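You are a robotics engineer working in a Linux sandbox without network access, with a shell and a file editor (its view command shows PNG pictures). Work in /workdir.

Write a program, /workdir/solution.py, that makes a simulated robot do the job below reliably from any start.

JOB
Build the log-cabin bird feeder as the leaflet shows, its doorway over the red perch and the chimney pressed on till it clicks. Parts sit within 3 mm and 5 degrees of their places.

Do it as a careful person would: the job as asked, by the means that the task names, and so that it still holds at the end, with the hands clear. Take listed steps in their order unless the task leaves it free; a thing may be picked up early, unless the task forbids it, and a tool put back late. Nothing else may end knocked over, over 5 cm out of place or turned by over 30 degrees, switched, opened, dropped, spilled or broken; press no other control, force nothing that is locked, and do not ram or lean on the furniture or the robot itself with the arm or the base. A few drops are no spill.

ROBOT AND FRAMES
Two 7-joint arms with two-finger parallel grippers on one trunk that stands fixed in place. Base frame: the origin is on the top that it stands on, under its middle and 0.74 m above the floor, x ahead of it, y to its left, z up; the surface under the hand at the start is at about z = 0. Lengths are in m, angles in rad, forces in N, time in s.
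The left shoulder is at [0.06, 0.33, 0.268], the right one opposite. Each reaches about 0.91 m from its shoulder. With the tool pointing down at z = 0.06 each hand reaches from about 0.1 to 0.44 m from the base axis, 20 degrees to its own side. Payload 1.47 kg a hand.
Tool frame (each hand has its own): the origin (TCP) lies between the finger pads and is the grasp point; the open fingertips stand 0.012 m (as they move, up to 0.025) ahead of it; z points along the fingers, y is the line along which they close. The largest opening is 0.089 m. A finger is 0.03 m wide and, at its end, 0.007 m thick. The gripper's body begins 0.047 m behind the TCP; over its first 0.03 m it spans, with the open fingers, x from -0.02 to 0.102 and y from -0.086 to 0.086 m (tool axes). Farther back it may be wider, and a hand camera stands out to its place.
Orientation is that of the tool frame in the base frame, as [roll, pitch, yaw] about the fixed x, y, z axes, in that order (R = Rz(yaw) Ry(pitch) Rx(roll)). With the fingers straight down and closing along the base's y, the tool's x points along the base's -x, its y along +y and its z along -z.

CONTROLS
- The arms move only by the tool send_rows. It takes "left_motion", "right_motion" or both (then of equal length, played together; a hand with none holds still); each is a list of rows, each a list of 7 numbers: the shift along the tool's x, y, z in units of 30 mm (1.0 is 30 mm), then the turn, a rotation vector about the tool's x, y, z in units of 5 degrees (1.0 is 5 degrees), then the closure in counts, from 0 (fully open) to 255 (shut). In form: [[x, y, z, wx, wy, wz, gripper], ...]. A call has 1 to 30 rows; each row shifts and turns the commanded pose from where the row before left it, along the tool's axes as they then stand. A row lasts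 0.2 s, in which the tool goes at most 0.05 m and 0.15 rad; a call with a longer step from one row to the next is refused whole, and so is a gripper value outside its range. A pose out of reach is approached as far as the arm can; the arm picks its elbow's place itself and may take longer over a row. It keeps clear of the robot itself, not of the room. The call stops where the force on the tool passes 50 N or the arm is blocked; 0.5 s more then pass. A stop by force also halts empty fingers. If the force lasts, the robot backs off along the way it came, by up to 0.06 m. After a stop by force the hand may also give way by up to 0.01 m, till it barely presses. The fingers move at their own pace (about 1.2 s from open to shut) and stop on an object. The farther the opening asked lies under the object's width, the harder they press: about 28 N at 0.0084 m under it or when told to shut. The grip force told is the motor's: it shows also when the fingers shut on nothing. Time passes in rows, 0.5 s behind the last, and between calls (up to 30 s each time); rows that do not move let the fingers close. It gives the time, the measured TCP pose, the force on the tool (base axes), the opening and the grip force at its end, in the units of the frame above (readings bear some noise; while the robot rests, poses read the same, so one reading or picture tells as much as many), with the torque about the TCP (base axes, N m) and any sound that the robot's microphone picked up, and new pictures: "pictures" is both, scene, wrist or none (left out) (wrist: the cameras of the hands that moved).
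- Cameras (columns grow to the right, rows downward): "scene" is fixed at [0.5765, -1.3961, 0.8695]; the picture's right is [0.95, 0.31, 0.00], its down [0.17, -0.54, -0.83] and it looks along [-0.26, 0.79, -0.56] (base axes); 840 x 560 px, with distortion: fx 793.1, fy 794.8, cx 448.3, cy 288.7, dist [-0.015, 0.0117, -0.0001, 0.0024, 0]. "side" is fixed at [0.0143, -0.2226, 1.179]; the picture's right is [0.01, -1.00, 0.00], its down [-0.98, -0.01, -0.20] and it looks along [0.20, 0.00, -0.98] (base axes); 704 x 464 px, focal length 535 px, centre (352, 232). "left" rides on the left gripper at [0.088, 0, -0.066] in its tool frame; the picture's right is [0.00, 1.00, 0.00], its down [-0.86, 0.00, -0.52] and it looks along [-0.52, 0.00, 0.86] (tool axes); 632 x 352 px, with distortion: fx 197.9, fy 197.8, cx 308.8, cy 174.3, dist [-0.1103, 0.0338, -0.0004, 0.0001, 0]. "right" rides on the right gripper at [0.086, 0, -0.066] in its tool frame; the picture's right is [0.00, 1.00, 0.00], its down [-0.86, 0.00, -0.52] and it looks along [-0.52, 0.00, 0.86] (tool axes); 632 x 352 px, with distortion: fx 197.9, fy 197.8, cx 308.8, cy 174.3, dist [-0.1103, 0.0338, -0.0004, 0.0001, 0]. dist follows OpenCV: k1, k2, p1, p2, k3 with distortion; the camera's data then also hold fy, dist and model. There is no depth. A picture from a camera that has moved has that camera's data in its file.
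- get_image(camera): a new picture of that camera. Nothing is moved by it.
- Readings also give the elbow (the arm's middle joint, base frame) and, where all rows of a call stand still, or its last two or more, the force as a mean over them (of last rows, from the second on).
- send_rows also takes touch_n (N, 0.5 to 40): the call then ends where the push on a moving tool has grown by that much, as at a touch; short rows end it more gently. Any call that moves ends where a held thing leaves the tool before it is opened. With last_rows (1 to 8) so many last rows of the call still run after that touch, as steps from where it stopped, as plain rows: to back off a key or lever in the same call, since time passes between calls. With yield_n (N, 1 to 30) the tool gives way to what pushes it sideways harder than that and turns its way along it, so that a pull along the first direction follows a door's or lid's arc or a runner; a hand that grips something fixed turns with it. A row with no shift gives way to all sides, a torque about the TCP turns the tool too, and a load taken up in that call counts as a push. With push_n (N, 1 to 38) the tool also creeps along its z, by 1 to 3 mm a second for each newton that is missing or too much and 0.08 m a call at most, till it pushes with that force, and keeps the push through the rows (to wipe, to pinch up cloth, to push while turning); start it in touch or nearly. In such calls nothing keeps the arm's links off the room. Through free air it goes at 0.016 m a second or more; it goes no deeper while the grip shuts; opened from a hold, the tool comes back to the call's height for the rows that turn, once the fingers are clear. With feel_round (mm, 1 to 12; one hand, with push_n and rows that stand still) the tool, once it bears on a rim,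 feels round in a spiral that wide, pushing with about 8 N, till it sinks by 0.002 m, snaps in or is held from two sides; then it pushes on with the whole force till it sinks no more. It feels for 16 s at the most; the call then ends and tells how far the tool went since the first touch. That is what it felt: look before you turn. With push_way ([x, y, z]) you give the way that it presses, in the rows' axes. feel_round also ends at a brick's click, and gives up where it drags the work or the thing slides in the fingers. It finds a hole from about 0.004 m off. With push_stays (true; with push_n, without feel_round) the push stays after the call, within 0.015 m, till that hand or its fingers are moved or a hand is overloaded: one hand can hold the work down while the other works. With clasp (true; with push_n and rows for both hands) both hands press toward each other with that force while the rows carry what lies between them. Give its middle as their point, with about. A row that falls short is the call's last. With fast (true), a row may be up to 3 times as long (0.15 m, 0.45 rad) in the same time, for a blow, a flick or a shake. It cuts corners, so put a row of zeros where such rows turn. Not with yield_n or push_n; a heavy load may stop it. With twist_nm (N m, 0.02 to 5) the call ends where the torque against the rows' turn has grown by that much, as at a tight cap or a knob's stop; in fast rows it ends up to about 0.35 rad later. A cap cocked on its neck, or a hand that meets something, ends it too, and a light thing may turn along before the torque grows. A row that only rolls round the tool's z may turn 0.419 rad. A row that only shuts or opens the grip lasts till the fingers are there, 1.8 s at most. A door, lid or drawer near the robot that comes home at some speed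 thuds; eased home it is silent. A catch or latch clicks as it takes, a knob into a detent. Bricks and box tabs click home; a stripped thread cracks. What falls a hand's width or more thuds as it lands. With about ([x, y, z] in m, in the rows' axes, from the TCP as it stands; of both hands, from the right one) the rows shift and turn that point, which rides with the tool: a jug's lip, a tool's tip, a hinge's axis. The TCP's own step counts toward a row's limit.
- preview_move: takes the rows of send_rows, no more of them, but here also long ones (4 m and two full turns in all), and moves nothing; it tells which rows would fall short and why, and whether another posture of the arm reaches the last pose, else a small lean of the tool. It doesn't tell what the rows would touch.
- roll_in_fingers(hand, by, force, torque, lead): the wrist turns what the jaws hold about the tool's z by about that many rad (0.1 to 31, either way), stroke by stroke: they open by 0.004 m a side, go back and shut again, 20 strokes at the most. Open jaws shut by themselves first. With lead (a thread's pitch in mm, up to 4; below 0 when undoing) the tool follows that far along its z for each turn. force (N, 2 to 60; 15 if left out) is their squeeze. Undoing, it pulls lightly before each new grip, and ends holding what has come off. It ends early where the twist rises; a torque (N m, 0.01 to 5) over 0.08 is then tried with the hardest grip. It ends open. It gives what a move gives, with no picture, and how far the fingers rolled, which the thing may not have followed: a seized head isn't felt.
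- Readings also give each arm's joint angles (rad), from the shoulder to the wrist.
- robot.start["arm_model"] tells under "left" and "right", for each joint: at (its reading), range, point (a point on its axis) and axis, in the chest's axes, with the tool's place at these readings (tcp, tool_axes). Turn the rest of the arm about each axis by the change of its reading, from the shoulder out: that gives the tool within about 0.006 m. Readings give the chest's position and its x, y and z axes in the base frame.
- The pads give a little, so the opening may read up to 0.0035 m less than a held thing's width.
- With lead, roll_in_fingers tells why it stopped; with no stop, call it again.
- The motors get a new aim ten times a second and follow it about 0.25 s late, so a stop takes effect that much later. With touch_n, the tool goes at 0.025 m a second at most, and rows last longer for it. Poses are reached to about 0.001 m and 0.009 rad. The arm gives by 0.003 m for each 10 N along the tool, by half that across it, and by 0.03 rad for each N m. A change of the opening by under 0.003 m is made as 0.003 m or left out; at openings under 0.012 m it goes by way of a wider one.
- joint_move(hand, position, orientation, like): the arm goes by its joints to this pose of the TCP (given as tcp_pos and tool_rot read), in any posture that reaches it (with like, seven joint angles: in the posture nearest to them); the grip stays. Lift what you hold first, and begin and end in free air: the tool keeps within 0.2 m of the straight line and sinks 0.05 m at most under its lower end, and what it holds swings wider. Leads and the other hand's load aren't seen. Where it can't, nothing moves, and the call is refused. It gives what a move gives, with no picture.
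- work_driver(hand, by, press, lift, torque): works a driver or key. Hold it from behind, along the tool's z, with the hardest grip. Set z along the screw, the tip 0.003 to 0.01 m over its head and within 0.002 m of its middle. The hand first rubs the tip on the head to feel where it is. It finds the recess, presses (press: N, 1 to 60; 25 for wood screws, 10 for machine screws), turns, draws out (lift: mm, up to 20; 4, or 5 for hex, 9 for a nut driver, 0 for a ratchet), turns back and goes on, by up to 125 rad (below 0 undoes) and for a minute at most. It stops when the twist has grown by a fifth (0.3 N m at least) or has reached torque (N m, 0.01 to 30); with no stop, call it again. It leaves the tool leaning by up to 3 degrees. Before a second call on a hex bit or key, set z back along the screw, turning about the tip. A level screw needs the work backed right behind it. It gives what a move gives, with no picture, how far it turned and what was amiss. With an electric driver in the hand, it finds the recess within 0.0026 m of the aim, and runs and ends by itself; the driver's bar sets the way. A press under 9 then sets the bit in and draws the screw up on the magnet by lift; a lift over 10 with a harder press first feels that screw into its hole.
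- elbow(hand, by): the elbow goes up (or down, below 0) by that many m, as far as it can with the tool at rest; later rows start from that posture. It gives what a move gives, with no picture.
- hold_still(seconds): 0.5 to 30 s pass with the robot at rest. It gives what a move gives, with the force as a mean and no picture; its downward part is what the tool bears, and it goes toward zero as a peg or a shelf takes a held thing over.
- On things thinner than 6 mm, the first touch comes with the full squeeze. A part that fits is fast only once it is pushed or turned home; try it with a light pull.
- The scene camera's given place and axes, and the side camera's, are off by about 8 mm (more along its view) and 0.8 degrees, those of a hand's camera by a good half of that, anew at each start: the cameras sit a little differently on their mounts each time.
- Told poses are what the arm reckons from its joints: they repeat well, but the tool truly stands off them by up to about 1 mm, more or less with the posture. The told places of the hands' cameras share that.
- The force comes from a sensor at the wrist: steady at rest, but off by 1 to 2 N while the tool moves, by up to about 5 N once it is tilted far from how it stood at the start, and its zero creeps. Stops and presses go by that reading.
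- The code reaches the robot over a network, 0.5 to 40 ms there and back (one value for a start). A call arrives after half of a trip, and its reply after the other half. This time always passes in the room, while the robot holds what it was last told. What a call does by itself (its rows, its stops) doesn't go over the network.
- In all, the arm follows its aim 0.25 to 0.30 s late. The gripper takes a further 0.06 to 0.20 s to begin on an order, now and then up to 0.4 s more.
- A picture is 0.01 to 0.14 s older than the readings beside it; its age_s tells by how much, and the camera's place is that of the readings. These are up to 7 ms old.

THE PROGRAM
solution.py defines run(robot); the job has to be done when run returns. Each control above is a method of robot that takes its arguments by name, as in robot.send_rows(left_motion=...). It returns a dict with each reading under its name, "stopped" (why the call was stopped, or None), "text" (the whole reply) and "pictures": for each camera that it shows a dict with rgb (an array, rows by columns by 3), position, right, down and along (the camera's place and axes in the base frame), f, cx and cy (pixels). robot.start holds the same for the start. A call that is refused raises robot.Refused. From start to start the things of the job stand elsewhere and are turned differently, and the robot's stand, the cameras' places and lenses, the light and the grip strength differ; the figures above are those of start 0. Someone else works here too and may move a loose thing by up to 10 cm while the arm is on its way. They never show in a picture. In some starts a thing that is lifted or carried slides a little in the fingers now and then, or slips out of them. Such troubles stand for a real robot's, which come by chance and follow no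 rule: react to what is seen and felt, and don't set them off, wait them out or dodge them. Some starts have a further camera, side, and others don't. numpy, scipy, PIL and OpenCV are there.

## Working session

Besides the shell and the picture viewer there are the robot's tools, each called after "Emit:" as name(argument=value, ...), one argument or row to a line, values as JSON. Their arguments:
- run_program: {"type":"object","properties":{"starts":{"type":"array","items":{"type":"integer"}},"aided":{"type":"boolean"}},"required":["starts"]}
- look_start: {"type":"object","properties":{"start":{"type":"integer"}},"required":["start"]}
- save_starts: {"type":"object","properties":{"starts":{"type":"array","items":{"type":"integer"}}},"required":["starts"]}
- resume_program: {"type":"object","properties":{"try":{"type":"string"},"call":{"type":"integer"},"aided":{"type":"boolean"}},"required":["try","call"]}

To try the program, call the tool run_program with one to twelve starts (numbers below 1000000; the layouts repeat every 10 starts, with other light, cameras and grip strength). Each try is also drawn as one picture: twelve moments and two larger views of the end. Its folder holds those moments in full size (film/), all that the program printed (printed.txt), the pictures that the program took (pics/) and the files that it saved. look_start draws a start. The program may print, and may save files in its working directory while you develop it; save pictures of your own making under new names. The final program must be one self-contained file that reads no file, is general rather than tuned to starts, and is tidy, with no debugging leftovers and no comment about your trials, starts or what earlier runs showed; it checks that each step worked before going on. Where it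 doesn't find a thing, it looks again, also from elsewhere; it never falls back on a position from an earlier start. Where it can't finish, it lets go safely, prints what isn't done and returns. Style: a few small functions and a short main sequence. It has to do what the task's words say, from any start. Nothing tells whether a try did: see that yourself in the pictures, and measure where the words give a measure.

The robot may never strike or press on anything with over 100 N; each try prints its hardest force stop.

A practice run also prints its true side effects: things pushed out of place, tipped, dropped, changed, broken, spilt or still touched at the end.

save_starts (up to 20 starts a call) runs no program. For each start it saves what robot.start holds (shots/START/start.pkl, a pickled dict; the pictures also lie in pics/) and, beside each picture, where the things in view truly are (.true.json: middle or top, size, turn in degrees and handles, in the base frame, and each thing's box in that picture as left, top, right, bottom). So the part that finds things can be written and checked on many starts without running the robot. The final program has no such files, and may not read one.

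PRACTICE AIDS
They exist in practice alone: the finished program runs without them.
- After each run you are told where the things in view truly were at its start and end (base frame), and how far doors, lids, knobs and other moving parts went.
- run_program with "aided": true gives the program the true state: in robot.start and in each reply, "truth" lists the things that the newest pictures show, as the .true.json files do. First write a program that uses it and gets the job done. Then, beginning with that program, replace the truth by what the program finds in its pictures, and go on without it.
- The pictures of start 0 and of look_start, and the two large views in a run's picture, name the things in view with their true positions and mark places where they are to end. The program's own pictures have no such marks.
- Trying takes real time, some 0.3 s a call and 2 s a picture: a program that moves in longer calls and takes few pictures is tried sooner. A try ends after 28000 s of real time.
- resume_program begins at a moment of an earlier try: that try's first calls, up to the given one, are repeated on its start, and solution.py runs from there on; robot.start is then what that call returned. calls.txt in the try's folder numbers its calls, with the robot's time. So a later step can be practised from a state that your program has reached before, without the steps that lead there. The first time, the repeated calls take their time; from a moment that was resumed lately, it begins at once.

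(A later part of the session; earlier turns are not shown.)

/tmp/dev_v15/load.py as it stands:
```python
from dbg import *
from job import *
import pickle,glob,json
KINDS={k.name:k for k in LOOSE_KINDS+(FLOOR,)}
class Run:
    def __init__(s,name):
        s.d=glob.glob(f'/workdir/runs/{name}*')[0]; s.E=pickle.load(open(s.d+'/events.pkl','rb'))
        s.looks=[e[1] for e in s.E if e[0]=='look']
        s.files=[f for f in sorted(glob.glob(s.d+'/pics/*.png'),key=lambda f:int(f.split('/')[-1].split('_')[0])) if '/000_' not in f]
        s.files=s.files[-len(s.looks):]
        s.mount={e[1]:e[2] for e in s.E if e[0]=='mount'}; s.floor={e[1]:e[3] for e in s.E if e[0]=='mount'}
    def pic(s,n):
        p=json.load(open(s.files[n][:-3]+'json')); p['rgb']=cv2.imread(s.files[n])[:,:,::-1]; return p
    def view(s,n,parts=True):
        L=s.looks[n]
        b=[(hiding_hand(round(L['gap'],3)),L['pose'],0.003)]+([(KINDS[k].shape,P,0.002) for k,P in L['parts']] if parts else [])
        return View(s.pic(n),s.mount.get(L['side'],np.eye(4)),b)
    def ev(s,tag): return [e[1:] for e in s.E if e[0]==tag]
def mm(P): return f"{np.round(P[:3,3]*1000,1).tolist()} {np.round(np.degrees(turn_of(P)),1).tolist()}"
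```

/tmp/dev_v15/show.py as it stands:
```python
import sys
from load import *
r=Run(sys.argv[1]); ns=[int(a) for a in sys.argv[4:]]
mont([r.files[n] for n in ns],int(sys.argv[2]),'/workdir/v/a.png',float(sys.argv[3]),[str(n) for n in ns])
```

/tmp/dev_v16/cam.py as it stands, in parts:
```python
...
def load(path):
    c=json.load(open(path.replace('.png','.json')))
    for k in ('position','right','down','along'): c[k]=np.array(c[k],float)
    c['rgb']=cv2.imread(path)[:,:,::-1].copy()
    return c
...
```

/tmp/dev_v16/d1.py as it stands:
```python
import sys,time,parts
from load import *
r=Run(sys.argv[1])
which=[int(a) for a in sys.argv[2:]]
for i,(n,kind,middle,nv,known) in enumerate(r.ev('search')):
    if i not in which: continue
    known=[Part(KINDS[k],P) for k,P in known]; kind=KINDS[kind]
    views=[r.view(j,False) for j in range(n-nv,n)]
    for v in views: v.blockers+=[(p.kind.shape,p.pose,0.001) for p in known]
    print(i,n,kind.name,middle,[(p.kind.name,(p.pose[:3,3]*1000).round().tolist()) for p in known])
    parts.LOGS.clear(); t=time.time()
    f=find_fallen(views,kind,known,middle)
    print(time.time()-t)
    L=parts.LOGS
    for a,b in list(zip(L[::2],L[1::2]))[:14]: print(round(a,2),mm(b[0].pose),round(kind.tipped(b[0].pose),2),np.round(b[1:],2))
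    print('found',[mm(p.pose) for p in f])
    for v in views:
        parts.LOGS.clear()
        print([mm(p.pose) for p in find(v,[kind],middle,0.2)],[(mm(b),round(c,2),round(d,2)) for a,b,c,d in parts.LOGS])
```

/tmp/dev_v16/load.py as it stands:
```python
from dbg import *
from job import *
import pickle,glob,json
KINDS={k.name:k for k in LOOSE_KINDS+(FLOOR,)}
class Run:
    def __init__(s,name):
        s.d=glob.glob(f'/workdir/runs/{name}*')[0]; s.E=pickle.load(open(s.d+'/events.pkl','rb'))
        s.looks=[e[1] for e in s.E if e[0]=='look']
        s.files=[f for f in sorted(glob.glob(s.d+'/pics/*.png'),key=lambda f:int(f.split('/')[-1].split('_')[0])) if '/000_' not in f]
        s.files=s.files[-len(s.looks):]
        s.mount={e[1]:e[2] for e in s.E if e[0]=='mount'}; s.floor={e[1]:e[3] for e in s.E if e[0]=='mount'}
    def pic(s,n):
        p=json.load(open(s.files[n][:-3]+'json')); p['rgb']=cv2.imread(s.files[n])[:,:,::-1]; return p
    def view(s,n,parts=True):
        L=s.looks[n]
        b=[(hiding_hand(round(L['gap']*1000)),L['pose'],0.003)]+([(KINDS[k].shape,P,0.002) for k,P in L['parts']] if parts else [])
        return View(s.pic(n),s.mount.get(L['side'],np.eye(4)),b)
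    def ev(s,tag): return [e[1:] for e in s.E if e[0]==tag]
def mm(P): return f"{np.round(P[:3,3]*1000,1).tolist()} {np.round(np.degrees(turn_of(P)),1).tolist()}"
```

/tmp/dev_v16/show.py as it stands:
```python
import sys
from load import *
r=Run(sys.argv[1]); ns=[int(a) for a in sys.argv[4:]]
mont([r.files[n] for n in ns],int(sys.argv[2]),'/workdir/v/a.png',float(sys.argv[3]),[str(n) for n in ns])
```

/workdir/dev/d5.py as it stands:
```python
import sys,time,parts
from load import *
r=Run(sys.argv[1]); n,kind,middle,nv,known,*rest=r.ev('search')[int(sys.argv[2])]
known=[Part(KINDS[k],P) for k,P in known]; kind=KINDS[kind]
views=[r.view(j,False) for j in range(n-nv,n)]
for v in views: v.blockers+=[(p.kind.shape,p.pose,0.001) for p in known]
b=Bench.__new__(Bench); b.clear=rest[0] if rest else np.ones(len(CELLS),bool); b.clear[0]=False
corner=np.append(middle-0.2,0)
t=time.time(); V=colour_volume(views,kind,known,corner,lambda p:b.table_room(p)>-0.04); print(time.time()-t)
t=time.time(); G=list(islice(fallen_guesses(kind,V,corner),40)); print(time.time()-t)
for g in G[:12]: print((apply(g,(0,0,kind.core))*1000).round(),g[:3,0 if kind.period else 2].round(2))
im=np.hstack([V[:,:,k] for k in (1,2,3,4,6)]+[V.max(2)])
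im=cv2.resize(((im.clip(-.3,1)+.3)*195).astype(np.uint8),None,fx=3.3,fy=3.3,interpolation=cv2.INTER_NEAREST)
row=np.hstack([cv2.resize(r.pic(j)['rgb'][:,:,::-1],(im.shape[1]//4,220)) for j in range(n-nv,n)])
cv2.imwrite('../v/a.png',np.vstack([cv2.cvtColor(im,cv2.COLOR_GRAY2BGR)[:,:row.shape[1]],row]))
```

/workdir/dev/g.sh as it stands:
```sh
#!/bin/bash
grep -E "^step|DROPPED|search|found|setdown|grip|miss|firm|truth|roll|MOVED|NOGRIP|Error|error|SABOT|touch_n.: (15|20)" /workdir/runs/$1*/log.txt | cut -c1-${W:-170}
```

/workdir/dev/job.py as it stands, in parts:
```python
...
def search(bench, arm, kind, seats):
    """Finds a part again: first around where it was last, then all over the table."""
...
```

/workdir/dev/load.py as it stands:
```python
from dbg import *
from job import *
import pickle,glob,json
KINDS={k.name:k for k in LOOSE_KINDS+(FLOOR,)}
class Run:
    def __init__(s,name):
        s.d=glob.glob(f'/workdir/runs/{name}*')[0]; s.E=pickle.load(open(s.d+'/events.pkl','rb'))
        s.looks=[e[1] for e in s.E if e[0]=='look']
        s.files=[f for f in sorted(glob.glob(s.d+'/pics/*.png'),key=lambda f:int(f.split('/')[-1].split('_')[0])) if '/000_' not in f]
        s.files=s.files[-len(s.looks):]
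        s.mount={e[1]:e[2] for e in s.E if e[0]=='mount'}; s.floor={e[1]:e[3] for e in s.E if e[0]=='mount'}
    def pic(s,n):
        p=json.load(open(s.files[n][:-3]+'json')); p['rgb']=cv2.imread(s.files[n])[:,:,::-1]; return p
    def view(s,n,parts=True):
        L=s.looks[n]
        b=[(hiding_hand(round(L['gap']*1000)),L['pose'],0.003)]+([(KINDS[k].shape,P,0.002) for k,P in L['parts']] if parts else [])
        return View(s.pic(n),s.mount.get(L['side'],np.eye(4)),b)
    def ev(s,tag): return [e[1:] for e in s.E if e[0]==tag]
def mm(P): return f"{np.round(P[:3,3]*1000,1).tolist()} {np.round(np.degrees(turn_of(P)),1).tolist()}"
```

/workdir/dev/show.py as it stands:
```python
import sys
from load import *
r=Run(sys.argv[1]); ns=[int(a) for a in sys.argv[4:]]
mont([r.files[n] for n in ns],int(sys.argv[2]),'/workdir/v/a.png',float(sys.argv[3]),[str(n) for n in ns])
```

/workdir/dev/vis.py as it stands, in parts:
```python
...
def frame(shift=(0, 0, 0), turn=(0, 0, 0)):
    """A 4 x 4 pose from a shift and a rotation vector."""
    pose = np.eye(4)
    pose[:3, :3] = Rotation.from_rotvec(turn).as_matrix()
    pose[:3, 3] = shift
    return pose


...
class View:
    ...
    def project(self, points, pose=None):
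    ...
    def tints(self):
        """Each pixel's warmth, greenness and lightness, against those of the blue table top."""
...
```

Emit:
run_program(
  starts=[4],
  aided=true,
)

```text
start 4: the program ran to its end; ended at 327 s after 598 calls; force stops 0; side effects: none; picture: runs/018_start4/film.png
truly, at the start (base frame, m): long log middle [0.266, -0.114, 0.01], turned 2.0 degrees; long log middle [0.258, -0.047, 0.01], turned -1.0 degrees; long log middle [0.282, 0.005, 0.01], turned 0.0 degrees; long log middle [0.269, 0.054, 0.01], turned 2.0 degrees; long log middle [0.213, 0.109, 0.01], turned -6.0 degrees; short log middle [0.159, -0.477, 0.01], turned -64.0 degrees; short log middle [0.239, -0.488, 0.01], turned -89.0 degrees; short log middle [0.108, -0.665, 0.01], turned -59.0 degrees; short log middle [0.228, -0.673, 0.01], turned -93.0 degrees; door block middle [0.161, 0.186, 0.01], turned -129.0 degrees; feeder gable middle [0.445, -0.644, 0.035], turned -96.0 degrees; door block middle [0.295, 0.174, 0.01], turned -78.0 degrees; feeder gable middle [0.467, -0.725, 0.035], turned -114.0 degrees; seed cup middle [0.447, 0.109, 0.02], turned -117.0 degrees; feeder roof middle [0.394, -0.5, 0.047], turned -93.0 degrees; feeder chimney middle [0.353, 0.229, 0.02], turned -152.0 degrees
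truly, at the end (base frame, m): long log middle [0.253, -0.073, 0.01], turned 2.0 degrees; long log middle [0.258, -0.045, 0.01], turned 0.0 degrees; long log middle [0.282, 0.005, 0.01], turned 0.0 degrees; long log middle [0.269, 0.054, 0.01], turned 2.0 degrees; long log middle [0.227, 0.111, 0.013], turned -6.0 degrees; short log middle [0.159, -0.477, 0.01], turned -64.0 degrees; short log middle [0.239, -0.488, 0.01], turned -89.0 degrees; short log middle [0.108, -0.665, 0.01], turned -59.0 degrees; short log middle [0.228, -0.673, 0.01], turned -93.0 degrees; door block middle [0.161, 0.186, 0.01], turned -129.0 degrees; feeder gable middle [0.445, -0.644, 0.035], turned -96.0 degrees; door block middle [0.295, 0.174, 0.01], turned -78.0 degrees; feeder gable middle [0.467, -0.725, 0.035], turned -114.0 degrees; seed cup middle [0.448, 0.106, 0.025], turned -120.0 degrees; feeder roof middle [0.394, -0.5, 0.047], turned -93.0 degrees; feeder chimney middle [0.353, 0.229, 0.02], turned -152.0 degrees
long log stands after 0
seed cup no seed cup was found
long log stands after 0
ind)[0], seats)
  File "solution.py", line 1133, in rescue
    raise Trouble(f"the {part.kind.name} lies where it can't be picked up")
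<run_path>.Trouble: the chimney lies where it can't be picked up

cpu 130 looks 38
```

```bash
cd /workdir; dev/g.sh 018; grep -n "preview" runs/018*/log.txt | cut -c1-230 | awk 'NR<4||NR%60==0' | head -14; grep -n -A12 "TOSS seed" runs/018*/log.txt | tail -3 | cut -c1-200; grep -n -B8 "search seed" runs/018*/log.txt | cut -c1-220 | head -24
```

```text
step TOSS long log
 grip long log(266,-115,0,1) [ 0.304 -0.114  0.03   0.025  0.2    0.   ] 0.0240
 search long log [0.305, -0.114] views 4
 found long log [253.6, -73.7, 0.0] [0.0, 0.0, 2.1] 0.0000 [0.8506 703]
 truth [[[0.2530 -0.0730 0.0100] 2.0000 0] [[0.2580 -0.0450 0.0100] 0.0000 0] [[0.2820 0.0050 0.0100] 0.0000 0] [[0.2690 0.0540 0.0100] 2.0000 0]]
step TOSS seed cup
 grip seed cup(449,108,0,0) [ 0.449  0.108  0.034 -0.393  0.    -0.   ] 0.0500
 search seed cup [0.449, 0.109] views 3
 search seed cup [0.42, 0.0] views 2
 search seed cup [0.42, 0.25] views 3
 search seed cup [0.17, 0.0] views 3
 search seed cup [0.17, 0.25] views 2
step TOSS long log
 grip long log(213,109,0,174) [ 0.251  0.105  0.03  -0.107  0.2    0.   ] 0.0240
 truth [[[0.2820 0.0050 0.0100] 0.0000 0] [[0.2690 0.0540 0.0100] 2.0000 0] [[0.2130 0.1100 0.0100] -6.0000 0]]
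step TOSS chimney
42:  preview [0.255, -0.298, 0.046, -1.574, 0.2, 0.0]  short: row 8, 9 (row 8: the arm would meet the other arm; short by 0.038 m and 0.017 rad; another posture of the arm reaches the last pose)
94:  preview [0.497, 0.123, 0.25, 0.283, 0.0, -0.0]  short: row 9, 10 (row 9: joint 6, 7 at its end (1 is at the shoulder); short by 0.008 m and 0.192 rad; another posture of the arm reaches the last pose)
97:  preview [0.438, 0.158, 0.25, 1.783, 0.0, -0.0]  short: row 2, 3, 4, 5, 6, 7, 8, 9, 10 (row 2: joint 6, 7 at its end (1 is at the shoulder); short by 0.005 m and 0.157 rad; another posture of the arm reaches the last pose)
194:  preview [0.21, -0.53, 0.25, -0.639, 0.0, -0.0]  short: row 5, 6, 7, 8, 9, 10, 11, 12, 13 (row 5: joint 6, 7 at its end (1 is at the shoulder); short by 0.074 m and 0.07 rad; no clear posture reaches the last pose from here)
269:  preview [0.17, 0.0, 0.25, 1.051, 0.2, 0.0]  short: row 1, 2, 3, 4, 5, 6, 7, 8, 9 (row 1: the arm would meet the robot's body; short by 0.044 m and 0.0 rad; another posture of the arm reaches the last pose)
329:  preview [0.25, -0.56, 0.25, -0.639, -0.2, 0.0]  short: row 1, 2, 3, 4, 5, 6, 7, 8, 9, 10, 11 (row 1: the arm would meet the robot's body; short by 0.044 m and 0.0 rad; no clear posture reaches the last pose from here)
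391:  preview [0.353, 0.228, 0.038, 0.785, -0.25, -0.0]  short: row 1, 2, 3, 4, 5, 6, 7, 8, 9, 10 (row 1: the arm would meet the robot's body; short by 0.044 m and 0.0 rad; another posture of the arm reaches the last pose)
451:  preview [0.355, 0.226, 0.038, -0.785, -0.25, -0.0]  short: row 1 (row 1: the arm would meet the robot's body; short by 0.044 m and 0.0 rad; another posture of the arm reaches the last pose)
511:  preview [0.349, 0.229, 0.043, -0.393, 0.25, -0.0]  short: row 1 (row 1: the arm would meet the robot's body; short by 0.044 m and 0.0 rad; another posture of the arm reaches the last pose)
571:  preview [0.349, 0.226, 0.043, -2.749, -0.25, -0.0]  short: row 1 (row 1: the arm would meet the robot's body; short by 0.044 m and 0.0 rad; another posture of the arm reaches the last pose)
84-  look#22 left
85- near seed cup [-1.0, -1.2, 0.0] [0.0, 0.0, -0.1] [0.5652 46] [448.5, 107.3, 0.0] [0.0, 0.0, -0.1]
86-  146.3 l n3  p[0.4499, 0.1089, 0.1366, -0.393, -0.002, 0.0036] F[0.0, 0.2, -0.6] T[-0.04, -0.02, 0.0] gap 0.0496 27.4   off [0.2, -0.7, -0.7] [0.1, -0.1, -0.1]
95-  167.4 l n18  p[0.4483, 0.1088, 0.25, 0.283, 0.199, -0.0056] F[0.1, 0.3, 0.1] T[-0.04, 0.02, -0.01] gap 0.0745 0.2   off [-0.7, -0.1, -0.1] [-0.3, -0.1, 0.0]
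96-  look#25 left
97-  preview [0.438, 0.158, 0.25, 1.783, 0.0, -0.0]  short: row 2, 3, 4, 5, 6, 7, 8, 9, 10 (row 2: joint 6, 7 at its end (1 is at the shoulder); short by 0.005 m and 0.157 rad; another posture of the arm reaches the last
98-  preview [0.449, 0.109, 0.25, 1.783, 0.2, 0.0]  short: row 2, 3, 4, 5, 6, 7, 8, 9 (row 2: joint 6, 7 at its end (1 is at the shoulder); short by 0.001 m and 0.192 rad; another posture of the arm reaches the last pose
99-  preview [0.428, 0.207, 0.25, 1.783, -0.2, 0.0]  short: row 2, 3, 4, 5, 6, 7, 8, 9, 10, 11 (row 2: joint 6, 7 at its end (1 is at the shoulder); short by 0.008 m and 0.157 rad; another posture of the arm reaches the 
100-  seen [door block(295,173,0,0) chimney(353,228,0,0)] n=15
101-  seen [long log(270,53,0,2) chimney(354,228,0,0) long log(282,4,0,-0) long log(258,-45,0,0) long log(254,-73,0,2)] n=15
102-  seen [door block(296,174,0,0) chimney(354,228,0,0) long log(283,6,0,-0) long log(270,56,0,1)] n=15
103: search seed cup [0.449, 0.109] views 3
--
109-  preview [0.47, 0.003, 0.25, 0.058, 0.0, -0.0]  short: row 7, 8, 9, 10 (row 7: joint 6, 7 at its end (1 is at the shoulder); short by 0.005 m and 0.105 rad; another posture of the arm reaches the last pose)
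110-  preview [0.42, 0.0, 0.25, 0.058, 0.2, 0.0]  short: row 10, 11 (row 10: joint 6, 7 at its end (1 is at the shoulder); short by 0.001 m and 0.105 rad; another posture of the arm reaches the last pose)
111-  preview [0.52, 0.006, 0.25, 0.058, -0.2, 0.0]  short: row 3, 4, 5, 6, 7, 8, 9, 10 (row 3: joint 5, 6 at its end (1 is at the shoulder); short by 0.015 m and 0.209 rad; another posture of the arm reaches the last po
112-  preview [0.421, 0.05, 0.25, 1.558, 0.0, -0.0]  short: row 7, 8, 9, 10, 11, 12, 13, 14, 15, 16 (row 7: joint 6, 7 at its end (1 is at the shoulder); short by 0.001 m and 0.052 rad; another posture of the arm reaches
113-  preview [0.42, 0.0, 0.25, 1.558, 0.2, 0.0]  short: row 8, 9, 10, 11, 12, 13, 14, 15, 16, 17 (row 8: joint 6, 7 at its end (1 is at the shoulder); short by 0.001 m and 0.14 rad; another posture of the arm reaches th
114-  preview [0.421, 0.1, 0.25, 1.558, -0.2, 0.0]  short: row 8, 9, 10, 11, 12, 13, 14, 15, 16, 17 (row 8: joint 6, 7 at its end (1 is at the shoulder); short by 0.009 m and 0.209 rad; another posture of the arm reaches
115-  seen [door block(295,173,0,0)] n=15
116-  seen [long log(269,54,0,2) long log(282,5,0,0) long log(214,109,0,175)] n=15
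117: search seed cup [0.42, 0.0] views 2
--
122-  226.8 l n18  p[0.4618, 0.2776, 0.2502, 0.576, 0.002, 0.0016] F[-0.1, 0.2, 0.1] T[-0.04, -0.02, 0.0] gap 0.0745 0.0   off [0.1, -0.1, -0.2] [0.1, 0.1, 0.3]
123-  look#30 left
124-  preview [0.396, 0.294, 0.25, 2.081, 0.0, -0.0]  short: row 2, 3, 4, 5, 6, 7, 8, 9 (row 2: joint 6, 7 at its end (1 is at the shoulder); short by 0.003 m and 0.087 rad; another posture of the arm reaches the last po
125-  preview [0.42, 0.25, 0.25, 2.081, 0.2, 0.0]  short: row 2, 3, 4, 5, 6, 7, 8, 9, 10 (row 2: joint 6, 7 at its end (1 is at the shoulder); short by 0.003 m and 0.052 rad; another posture of the arm reaches the last p
```

```bash
cd /workdir/dev; cat > jt.py <<'EOF'
import sys,re
from load import *
r=Run(sys.argv[1]); lo,hi=float(sys.argv[2]),float(sys.argv[3]); side=sys.argv[4] if len(sys.argv)>4 else 'left'
for t,keys in r.ev('text'):
    T=float(re.search(r'time: ([\d.]+)',t).group(1))
    if lo<=T<=hi:
        g=lambda k:re.search(side+'_'+k+r': (.*)',t).group(1)
        print(T,g('tcp_pos'),g('tool_rot'),g('joint angles'),g('elbow'),(re.search('stopped.*',t) or [''])[0][:90] if 'stopped: None' not in t else '')
EOF
python3 jt.py 018 140 330 | cut -c1-230; python3 - <<'EOF'
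import pickle
s=pickle.load(open('/workdir/shots/0/start.pkl','rb'))
for side in ('left','right'):
    m=s['arm_model'][side]; print(side,[(j['range'],[round(a,2) for a in j['axis']]) for j in (m['joints'] if isinstance(m,dict) else m)])
EOF
```

```text
143.1 [0.4495, 0.1082, 0.0337] [-3.138, 0.001, -0.396] [0.953, 0.307, -0.421, 2.321, 0.23, 0.552, -0.044] [0.1549, 0.233, 0.5329] 
145.0 [0.4497, 0.1082, 0.0339] [-3.138, 0.0, -0.393] [0.953, 0.305, -0.421, 2.321, 0.23, 0.553, -0.042] [0.1549, 0.233, 0.5329] 
146.3 [0.4499, 0.1089, 0.1366] [-3.138, 0.002, -0.393] [0.988, 0.059, -0.475, 2.26, 0.031, 0.831, 0.101] [0.115, 0.29, 0.558] 
149.8 [0.449, 0.1089, 0.1364] [3.128, -0.941, -0.378] [-0.243, 0.243, 0.972, 2.868, 0.487, -0.894, -0.288] [0.1671, 0.3119, 0.5451] 
151.2 [0.4496, 0.1082, 0.1363] [3.14, -0.946, -0.387] [-0.229, 0.255, 0.963, 2.862, 0.499, -0.908, -0.304] [0.1701, 0.311, 0.5441] 
157.8 [0.4077, 0.0948, 0.2415] [-3.14, -0.119, -2.515] [0.459, 0.38, 0.094, 1.522, -3.065, -1.286, 1.148] [0.1992, 0.256, 0.521] 
159.4 [0.402, 0.0927, 0.2494] [3.14, 0.004, -2.817] [0.754, 0.326, -0.192, 1.567, -3.081, -1.255, 0.876] [0.171, 0.2402, 0.529] 
163.2 [0.4615, 0.0604, 0.2491] [3.14, 0.0, -1.314] [0.866, 0.641, -0.52, 1.159, -2.834, -1.417, 2.213] [0.2169, 0.1859, 0.4762] 
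167.4 [0.4483, 0.1088, 0.25] [3.136, -0.199, 0.283] [1.443, 1.196, -1.895, 1.696, -1.976, -1.623, 3.056] [0.1431, 0.0718, 0.3909] 
195.2 [0.3771, 0.0054, 0.2496] [3.141, -0.016, -2.731] [1.405, 0.668, -1.073, 1.388, -2.546, -1.433, 0.75] [0.1388, 0.1391, 0.482] 
196.6 [0.3701, -0.0051, 0.25] [-3.137, -0.004, -3.039] [1.403, 0.644, -1.004, 1.372, -2.597, -1.412, 0.513] [0.1371, 0.142, 0.4852] 
200.4 [0.4211, -0.0501, 0.2497] [-3.139, 0.005, -1.541] [1.07, 0.963, -0.894, 0.724, -2.449, -1.656, 2.124] [0.221, 0.1219, 0.4081] 
218.7 [0.3798, 0.2207, 0.2495] [-3.14, -0.002, -2.519] [1.213, 0.089, -0.941, 1.916, -3.061, -1.175, 0.864] [0.1198, 0.2919, 0.5568] 
222.6 [0.4474, 0.2072, 0.2505] [-3.14, 0.0, -1.018] [1.121, 0.494, -1.162, 1.642, -2.676, -1.316, 2.005] [0.1722, 0.209, 0.516] 
226.8 [0.4618, 0.2776, 0.2502] [-3.14, -0.002, 0.576] [1.066, 0.881, -1.649, 1.71, -2.265, -1.539, 3.058] [0.2143, 0.16, 0.458] 
247.6 [0.2042, 0.0802, 0.2499] [-3.138, 0.0, -2.567] [2.651, 0.504, -1.997, 2.14, -2.66, -1.26, 1.018] [-0.026, 0.23, 0.535] 
250.1 [0.1248, 0.0191, 0.2497] [-3.142, 0.005, 2.733] [2.787, 0.496, -1.813, 2.035, -2.639, -1.271, 0.374] [-0.043, 0.2378, 0.532] 
253.9 [0.1471, -0.0442, 0.2498] [-3.14, -0.001, -2.049] [2.368, 0.78, -1.648, 1.799, -2.356, -1.461, 1.676] [-0.0492, 0.1511, 0.4792] 
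258.1 [0.2153, -0.0218, 0.2499] [-3.141, 0.0, -0.445] [2.154, 0.958, -1.772, 1.822, -2.213, -1.587, 2.958] [-0.0251, 0.107, 0.445] 
284.4 [0.1839, 0.1509, 0.2498] [3.14, 0.197, -1.428] [2.62, 0.7, -2.093, 2.271, -2.714, -1.398, 1.984] [-0.0638, 0.2068, 0.509] 
288.6 [0.2681, 0.2674, 0.2502] [3.141, 0.201, 0.173] [1.766, 0.724, -2.089, 2.299, -2.594, -1.494, 2.69] [0.071, 0.1501, 0.5049] 
304.5 [0.2504, 0.1058, 0.1818] [-3.141, -0.202, -0.113] [2.325, 1.096, -2.046, 2.45, -2.155, -1.286, 2.805] [-0.0769, 0.1159, 0.4229] 
306.1 [0.2505, 0.1058, 0.1818] [-3.141, -0.202, -0.112] [2.323, 1.096, -2.046, 2.45, -2.155, -1.286, 2.805] [-0.0769, 0.1159, 0.4229] 
308.3 [0.2516, 0.1053, 0.0994] [-3.14, -0.199, -0.105] [2.302, 1.079, -1.822, 2.578, -1.965, -1.1, 2.737] [-0.0701, 0.1079, 0.4181] 
311.7 [0.2513, 0.1055, 0.0298] [-3.14, -0.199, -0.103] [2.225, 1.042, -1.583, 2.653, -1.738, -0.939, 2.615] [-0.0522, 0.0969, 0.416] 
313.0 [0.2513, 0.1055, 0.0297] [-3.14, -0.199, -0.103] [2.224, 1.042, -1.583, 2.653, -1.738, -0.939, 2.613] [-0.0522, 0.0969, 0.416] 
314.2 [0.2513, 0.1053, 0.1211] [-3.14, -0.201, -0.103] [2.32, 1.077, -1.887, 2.548, -2.028, -1.141, 2.77] [-0.0739, 0.113, 0.4209] 
315.6 [0.251, 0.106, 0.1208] [-2.815, -0.201, -0.107] [2.257, 1.3, -1.765, 2.304, -2.199, -1.288, 3.049] [-0.0771, 0.081, 0.3559] 
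317.0 [0.251, 0.106, 0.1208] [-2.815, -0.201, -0.107] [2.257, 1.3, -1.765, 2.304, -2.199, -1.288, 3.049] [-0.0771, 0.081, 0.3559] Traceback (most recent call last):
  File "<stdin>", line 4, in <module>
KeyError: 'joints'
```

```bash
cd /workdir/dev; python3 - <<'EOF'
import pickle,re
from load import *
s=pickle.load(open('/workdir/shots/0/start.pkl','rb'))
m=s['arm_model']['left']; print(type(m), list(m)[:9] if isinstance(m,dict) else m[0]); print(str(m)[:900])
for side in ('left','right'):
  for pre in ('015*','016*','017*'):
    A=[]
    for d in glob.glob('../runs/'+pre):
        for e in Run(d.split('/')[-1]).ev('text'):
            A.append(eval(re.search(side+r'_joint angles: (.*)',e[0]).group(1)))
    A=np.array(A); print(side,pre,A.min(0).round(2),A.max(0).round(2))
EOF
python3 show.py 018 3 0.9 23 24 25 26 27 28
```

```text
<class 'dict'> ['at', 'range', 'point', 'axis', 'slides', 'tcp', 'tool_axes']
{'at': [0.69412, 0.2693, 0.08116, 1.62822, -0.02374, 1.24477, -2.3623], 'range': [[-3.05433, 3.05433], [-2.02458, 2.05949], [-3.05433, 3.05433], [-0.05236, 3.15905], [-3.05433, 3.05433], [-1.65806, 3.10669], [-3.05433, 3.05433]], 'point': [[0.06, 0.33, 0.0], [0.06, 0.33, 0.0], [0.1199, 0.2801, 0.2825], [0.156, 0.2446, 0.2686], [0.4056, 0.0003, 0.2323], [0.4056, 0.0003, 0.2323], [0.4597, -0.0531, 0.1353]], 'axis': [[0.0, 0.0, -1.0], [0.6397, 0.7686, 0.0], [-0.2045, 0.1702, -0.964], [0.6977, 0.7161, -0.0216], [-0.6737, 0.6661, 0.3201], [0.7033, 0.7109, 0.0009], [-0.0008, -0.0004, 1.0]], 'slides': [False, False, False, False, False, False, False], 'tcp': [0.4598, -0.0531, -0.0145], 'tool_axes': [[-1.0, 0.0007, -0.0008], [0.0007, 1.0, 0.0004], [0.0008, 0.0004, -1.0]]}
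left 015* [-1.92 -1.38 -1.46  0.34 -1.23  0.15 -2.5 ] [2.62 1.2  2.5  3.12 0.9  1.78 2.66]
left 016* [-1.9  -1.36 -2.19  0.26 -1.74 -0.26 -2.49] [3.06 1.21 2.49 3.1  0.95 1.88 2.76]
left 017* [-0.57 -2.02 -2.13  0.48 -1.7  -0.57 -2.4 ] [2.91 1.09 1.9  3.16 1.65 2.08 2.61]
right 015* [-1.24 -1.28 -1.37  1.51 -0.96  0.38 -1.96] [0.31 0.53 0.94 3.16 0.58 1.6  1.48]
right 016* [-1.21 -1.27 -0.22  1.74 -0.07  0.39 -1.18] [0.13 0.46 0.93 3.13 0.62 1.62 1.32]
right 017* [-1.17 -0.44  0.    2.31 -0.    1.26  0.41] [-1.16 -0.44  0.01  2.32  0.    1.26  0.41]
```

View /workdir/v/a.png

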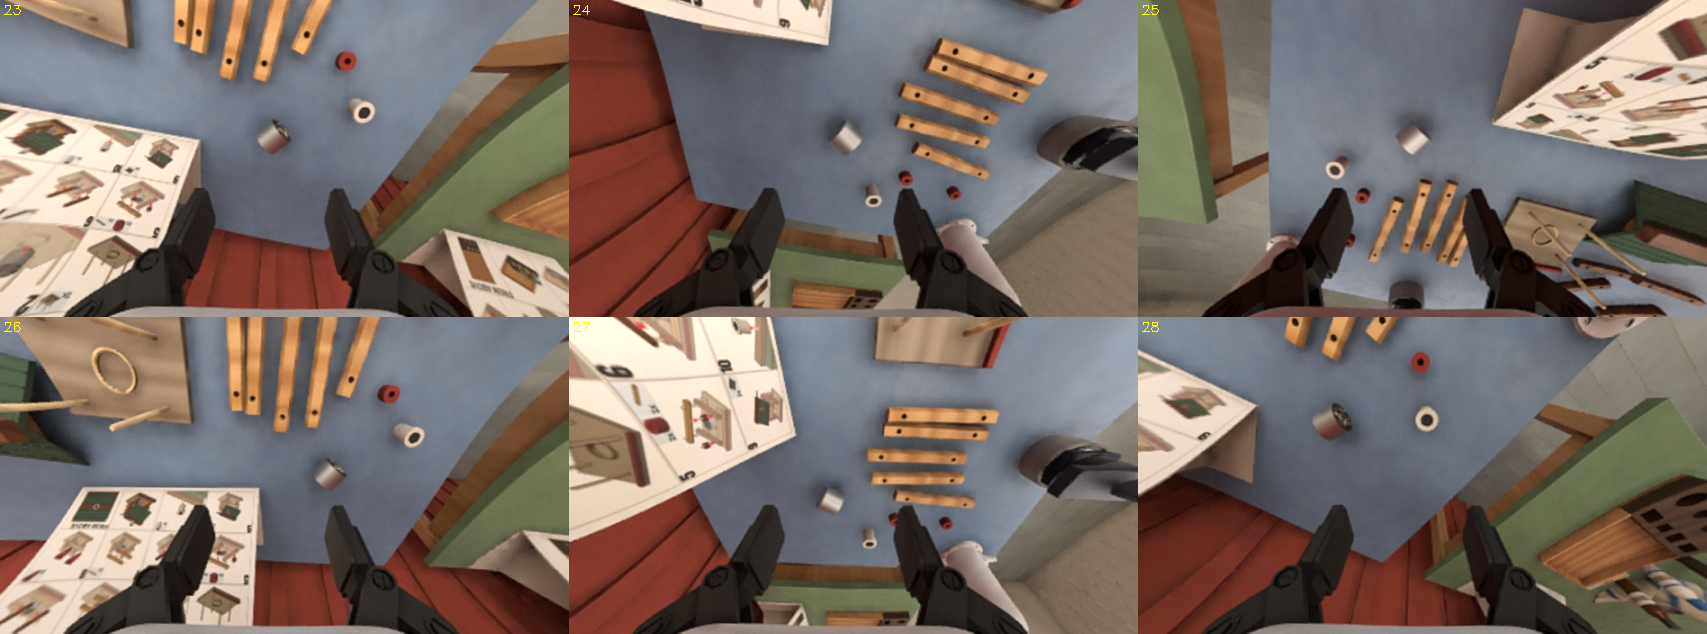

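```bash
cd /workdir/dev; python3 d1.py 018 1; cp ../v/a.png ../v/b.png; python3 d5.py 018 1 | head -8; cat > d7.py <<'EOF'
from load import *
r=Run('018'); P=frame((0.448,0.106,0.0245),(0,0,0))
ims=[]
for n in (23,24,25,28):
    v=r.view(n,False); c=v.project(P[:3,3]).astype(int); h=28
    sl=np.s_[c[1]-h:c[1]+h,c[0]-h:c[0]+h]
    T=v.tints[sl]
    ims.append(np.vstack([cv2.resize(x,(280,280),interpolation=cv2.INTER_NEAREST) for x in (r.pic(n)['rgb'][sl][:,:,::-1],np.dstack([((T[...,0]+0.2)*300).clip(0,255).astype(np.uint8)]*3))]))
    print(np.round(T[28,14:42:3].T,2))
a=np.hstack(ims); b=cv2.imread('../v/b.png'); b=cv2.resize(b,(a.shape[1],280))
cv2.imwrite('../v/a.png',np.vstack([a,b]))
EOF
python3 d7.py
```

```text
1 26 seed cup [0.449  0.1089]
19.7 s 113
  100 [448. 108.  24.] [-0.84  0.53  0.09] 1.48 [  0.53 236.     0.47   1.  ]
  80 [448. 106.  24.] [0.56 0.82 0.09] 1.48 [  0.49 236.     0.31   1.  ]
  88 [550. -43.  22.] [ 0.09 -1.    0.02] 1.55 [  0.49 228.     0.15   1.  ]
  108 [448. 107.  21.] [0.57 0.82 0.1 ] 1.47 [  0.48 236.     0.23   0.  ]
  102 [448. 106.  25.] [-0.57 -0.82 -0.08] 1.65 [  0.48 236.     0.25   1.  ]
  109 [448. 106.  25.] [0.56 0.82 0.11] 1.46 [  0.47 236.     0.31   1.  ]
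  41 [533. -49.  22.] [-0.99 -0.1   0.08] 1.49 [  0.47 222.     0.02   1.  ]
found ['[464.3, 97.4, 22.6] [-43.1, -73.4, -3.3]']
6.460408449172974
1.2071852684020996
[539. -46.  24.] [ 0.14 -0.99  0.09]
[569. -43.  23.] [-0.05  0.99 -0.14]
[539. -48.  23.] [-0.23  0.97 -0.04]
[601. -44.  27.] [ 0.69  0.62 -0.37]
[569. -43.  25.] [-0.02  1.   -0.08]
[539. -46.  23.] [ 0.09 -1.   -0.02]
[[ 0.31  0.3   0.31  0.33  0.35  0.39  0.45  0.52  0.57  0.57]
 [ 0.    0.01  0.01  0.    0.   -0.01 -0.04 -0.07 -0.08 -0.03]
 [ 0.07  0.23  0.31  0.27  0.18  0.07 -0.06 -0.21 -0.44 -0.74]]
[[ 0.1   0.31  0.38  0.34  0.31  0.29  0.29  0.28  0.26  0.25]
 [-0.04 -0.07 -0.02  0.01  0.01  0.01  0.01  0.02  0.01  0.01]
 [-0.57 -0.46  0.05  0.31  0.46  0.54  0.54  0.52  0.53  0.45]]
[[ 0.37  0.39  0.38  0.35  0.32  0.29  0.27  0.26  0.25  0.25]
 [-0.04 -0.04 -0.03 -0.02 -0.    0.    0.01  0.01  0.02  0.01]
 [-0.37 -0.32 -0.22 -0.05  0.13  0.29  0.44  0.52  0.52  0.27]]
[[ 0.35  0.38  0.41  0.46  0.5   0.55  0.57  0.53  0.42  0.55]
 [-0.   -0.   -0.02 -0.03 -0.04 -0.07 -0.08 -0.06  0.02  0.07]
 [ 0.22  0.16  0.1   0.02 -0.06 -0.14 -0.27 -0.78 -0.64 -0.33]]
```

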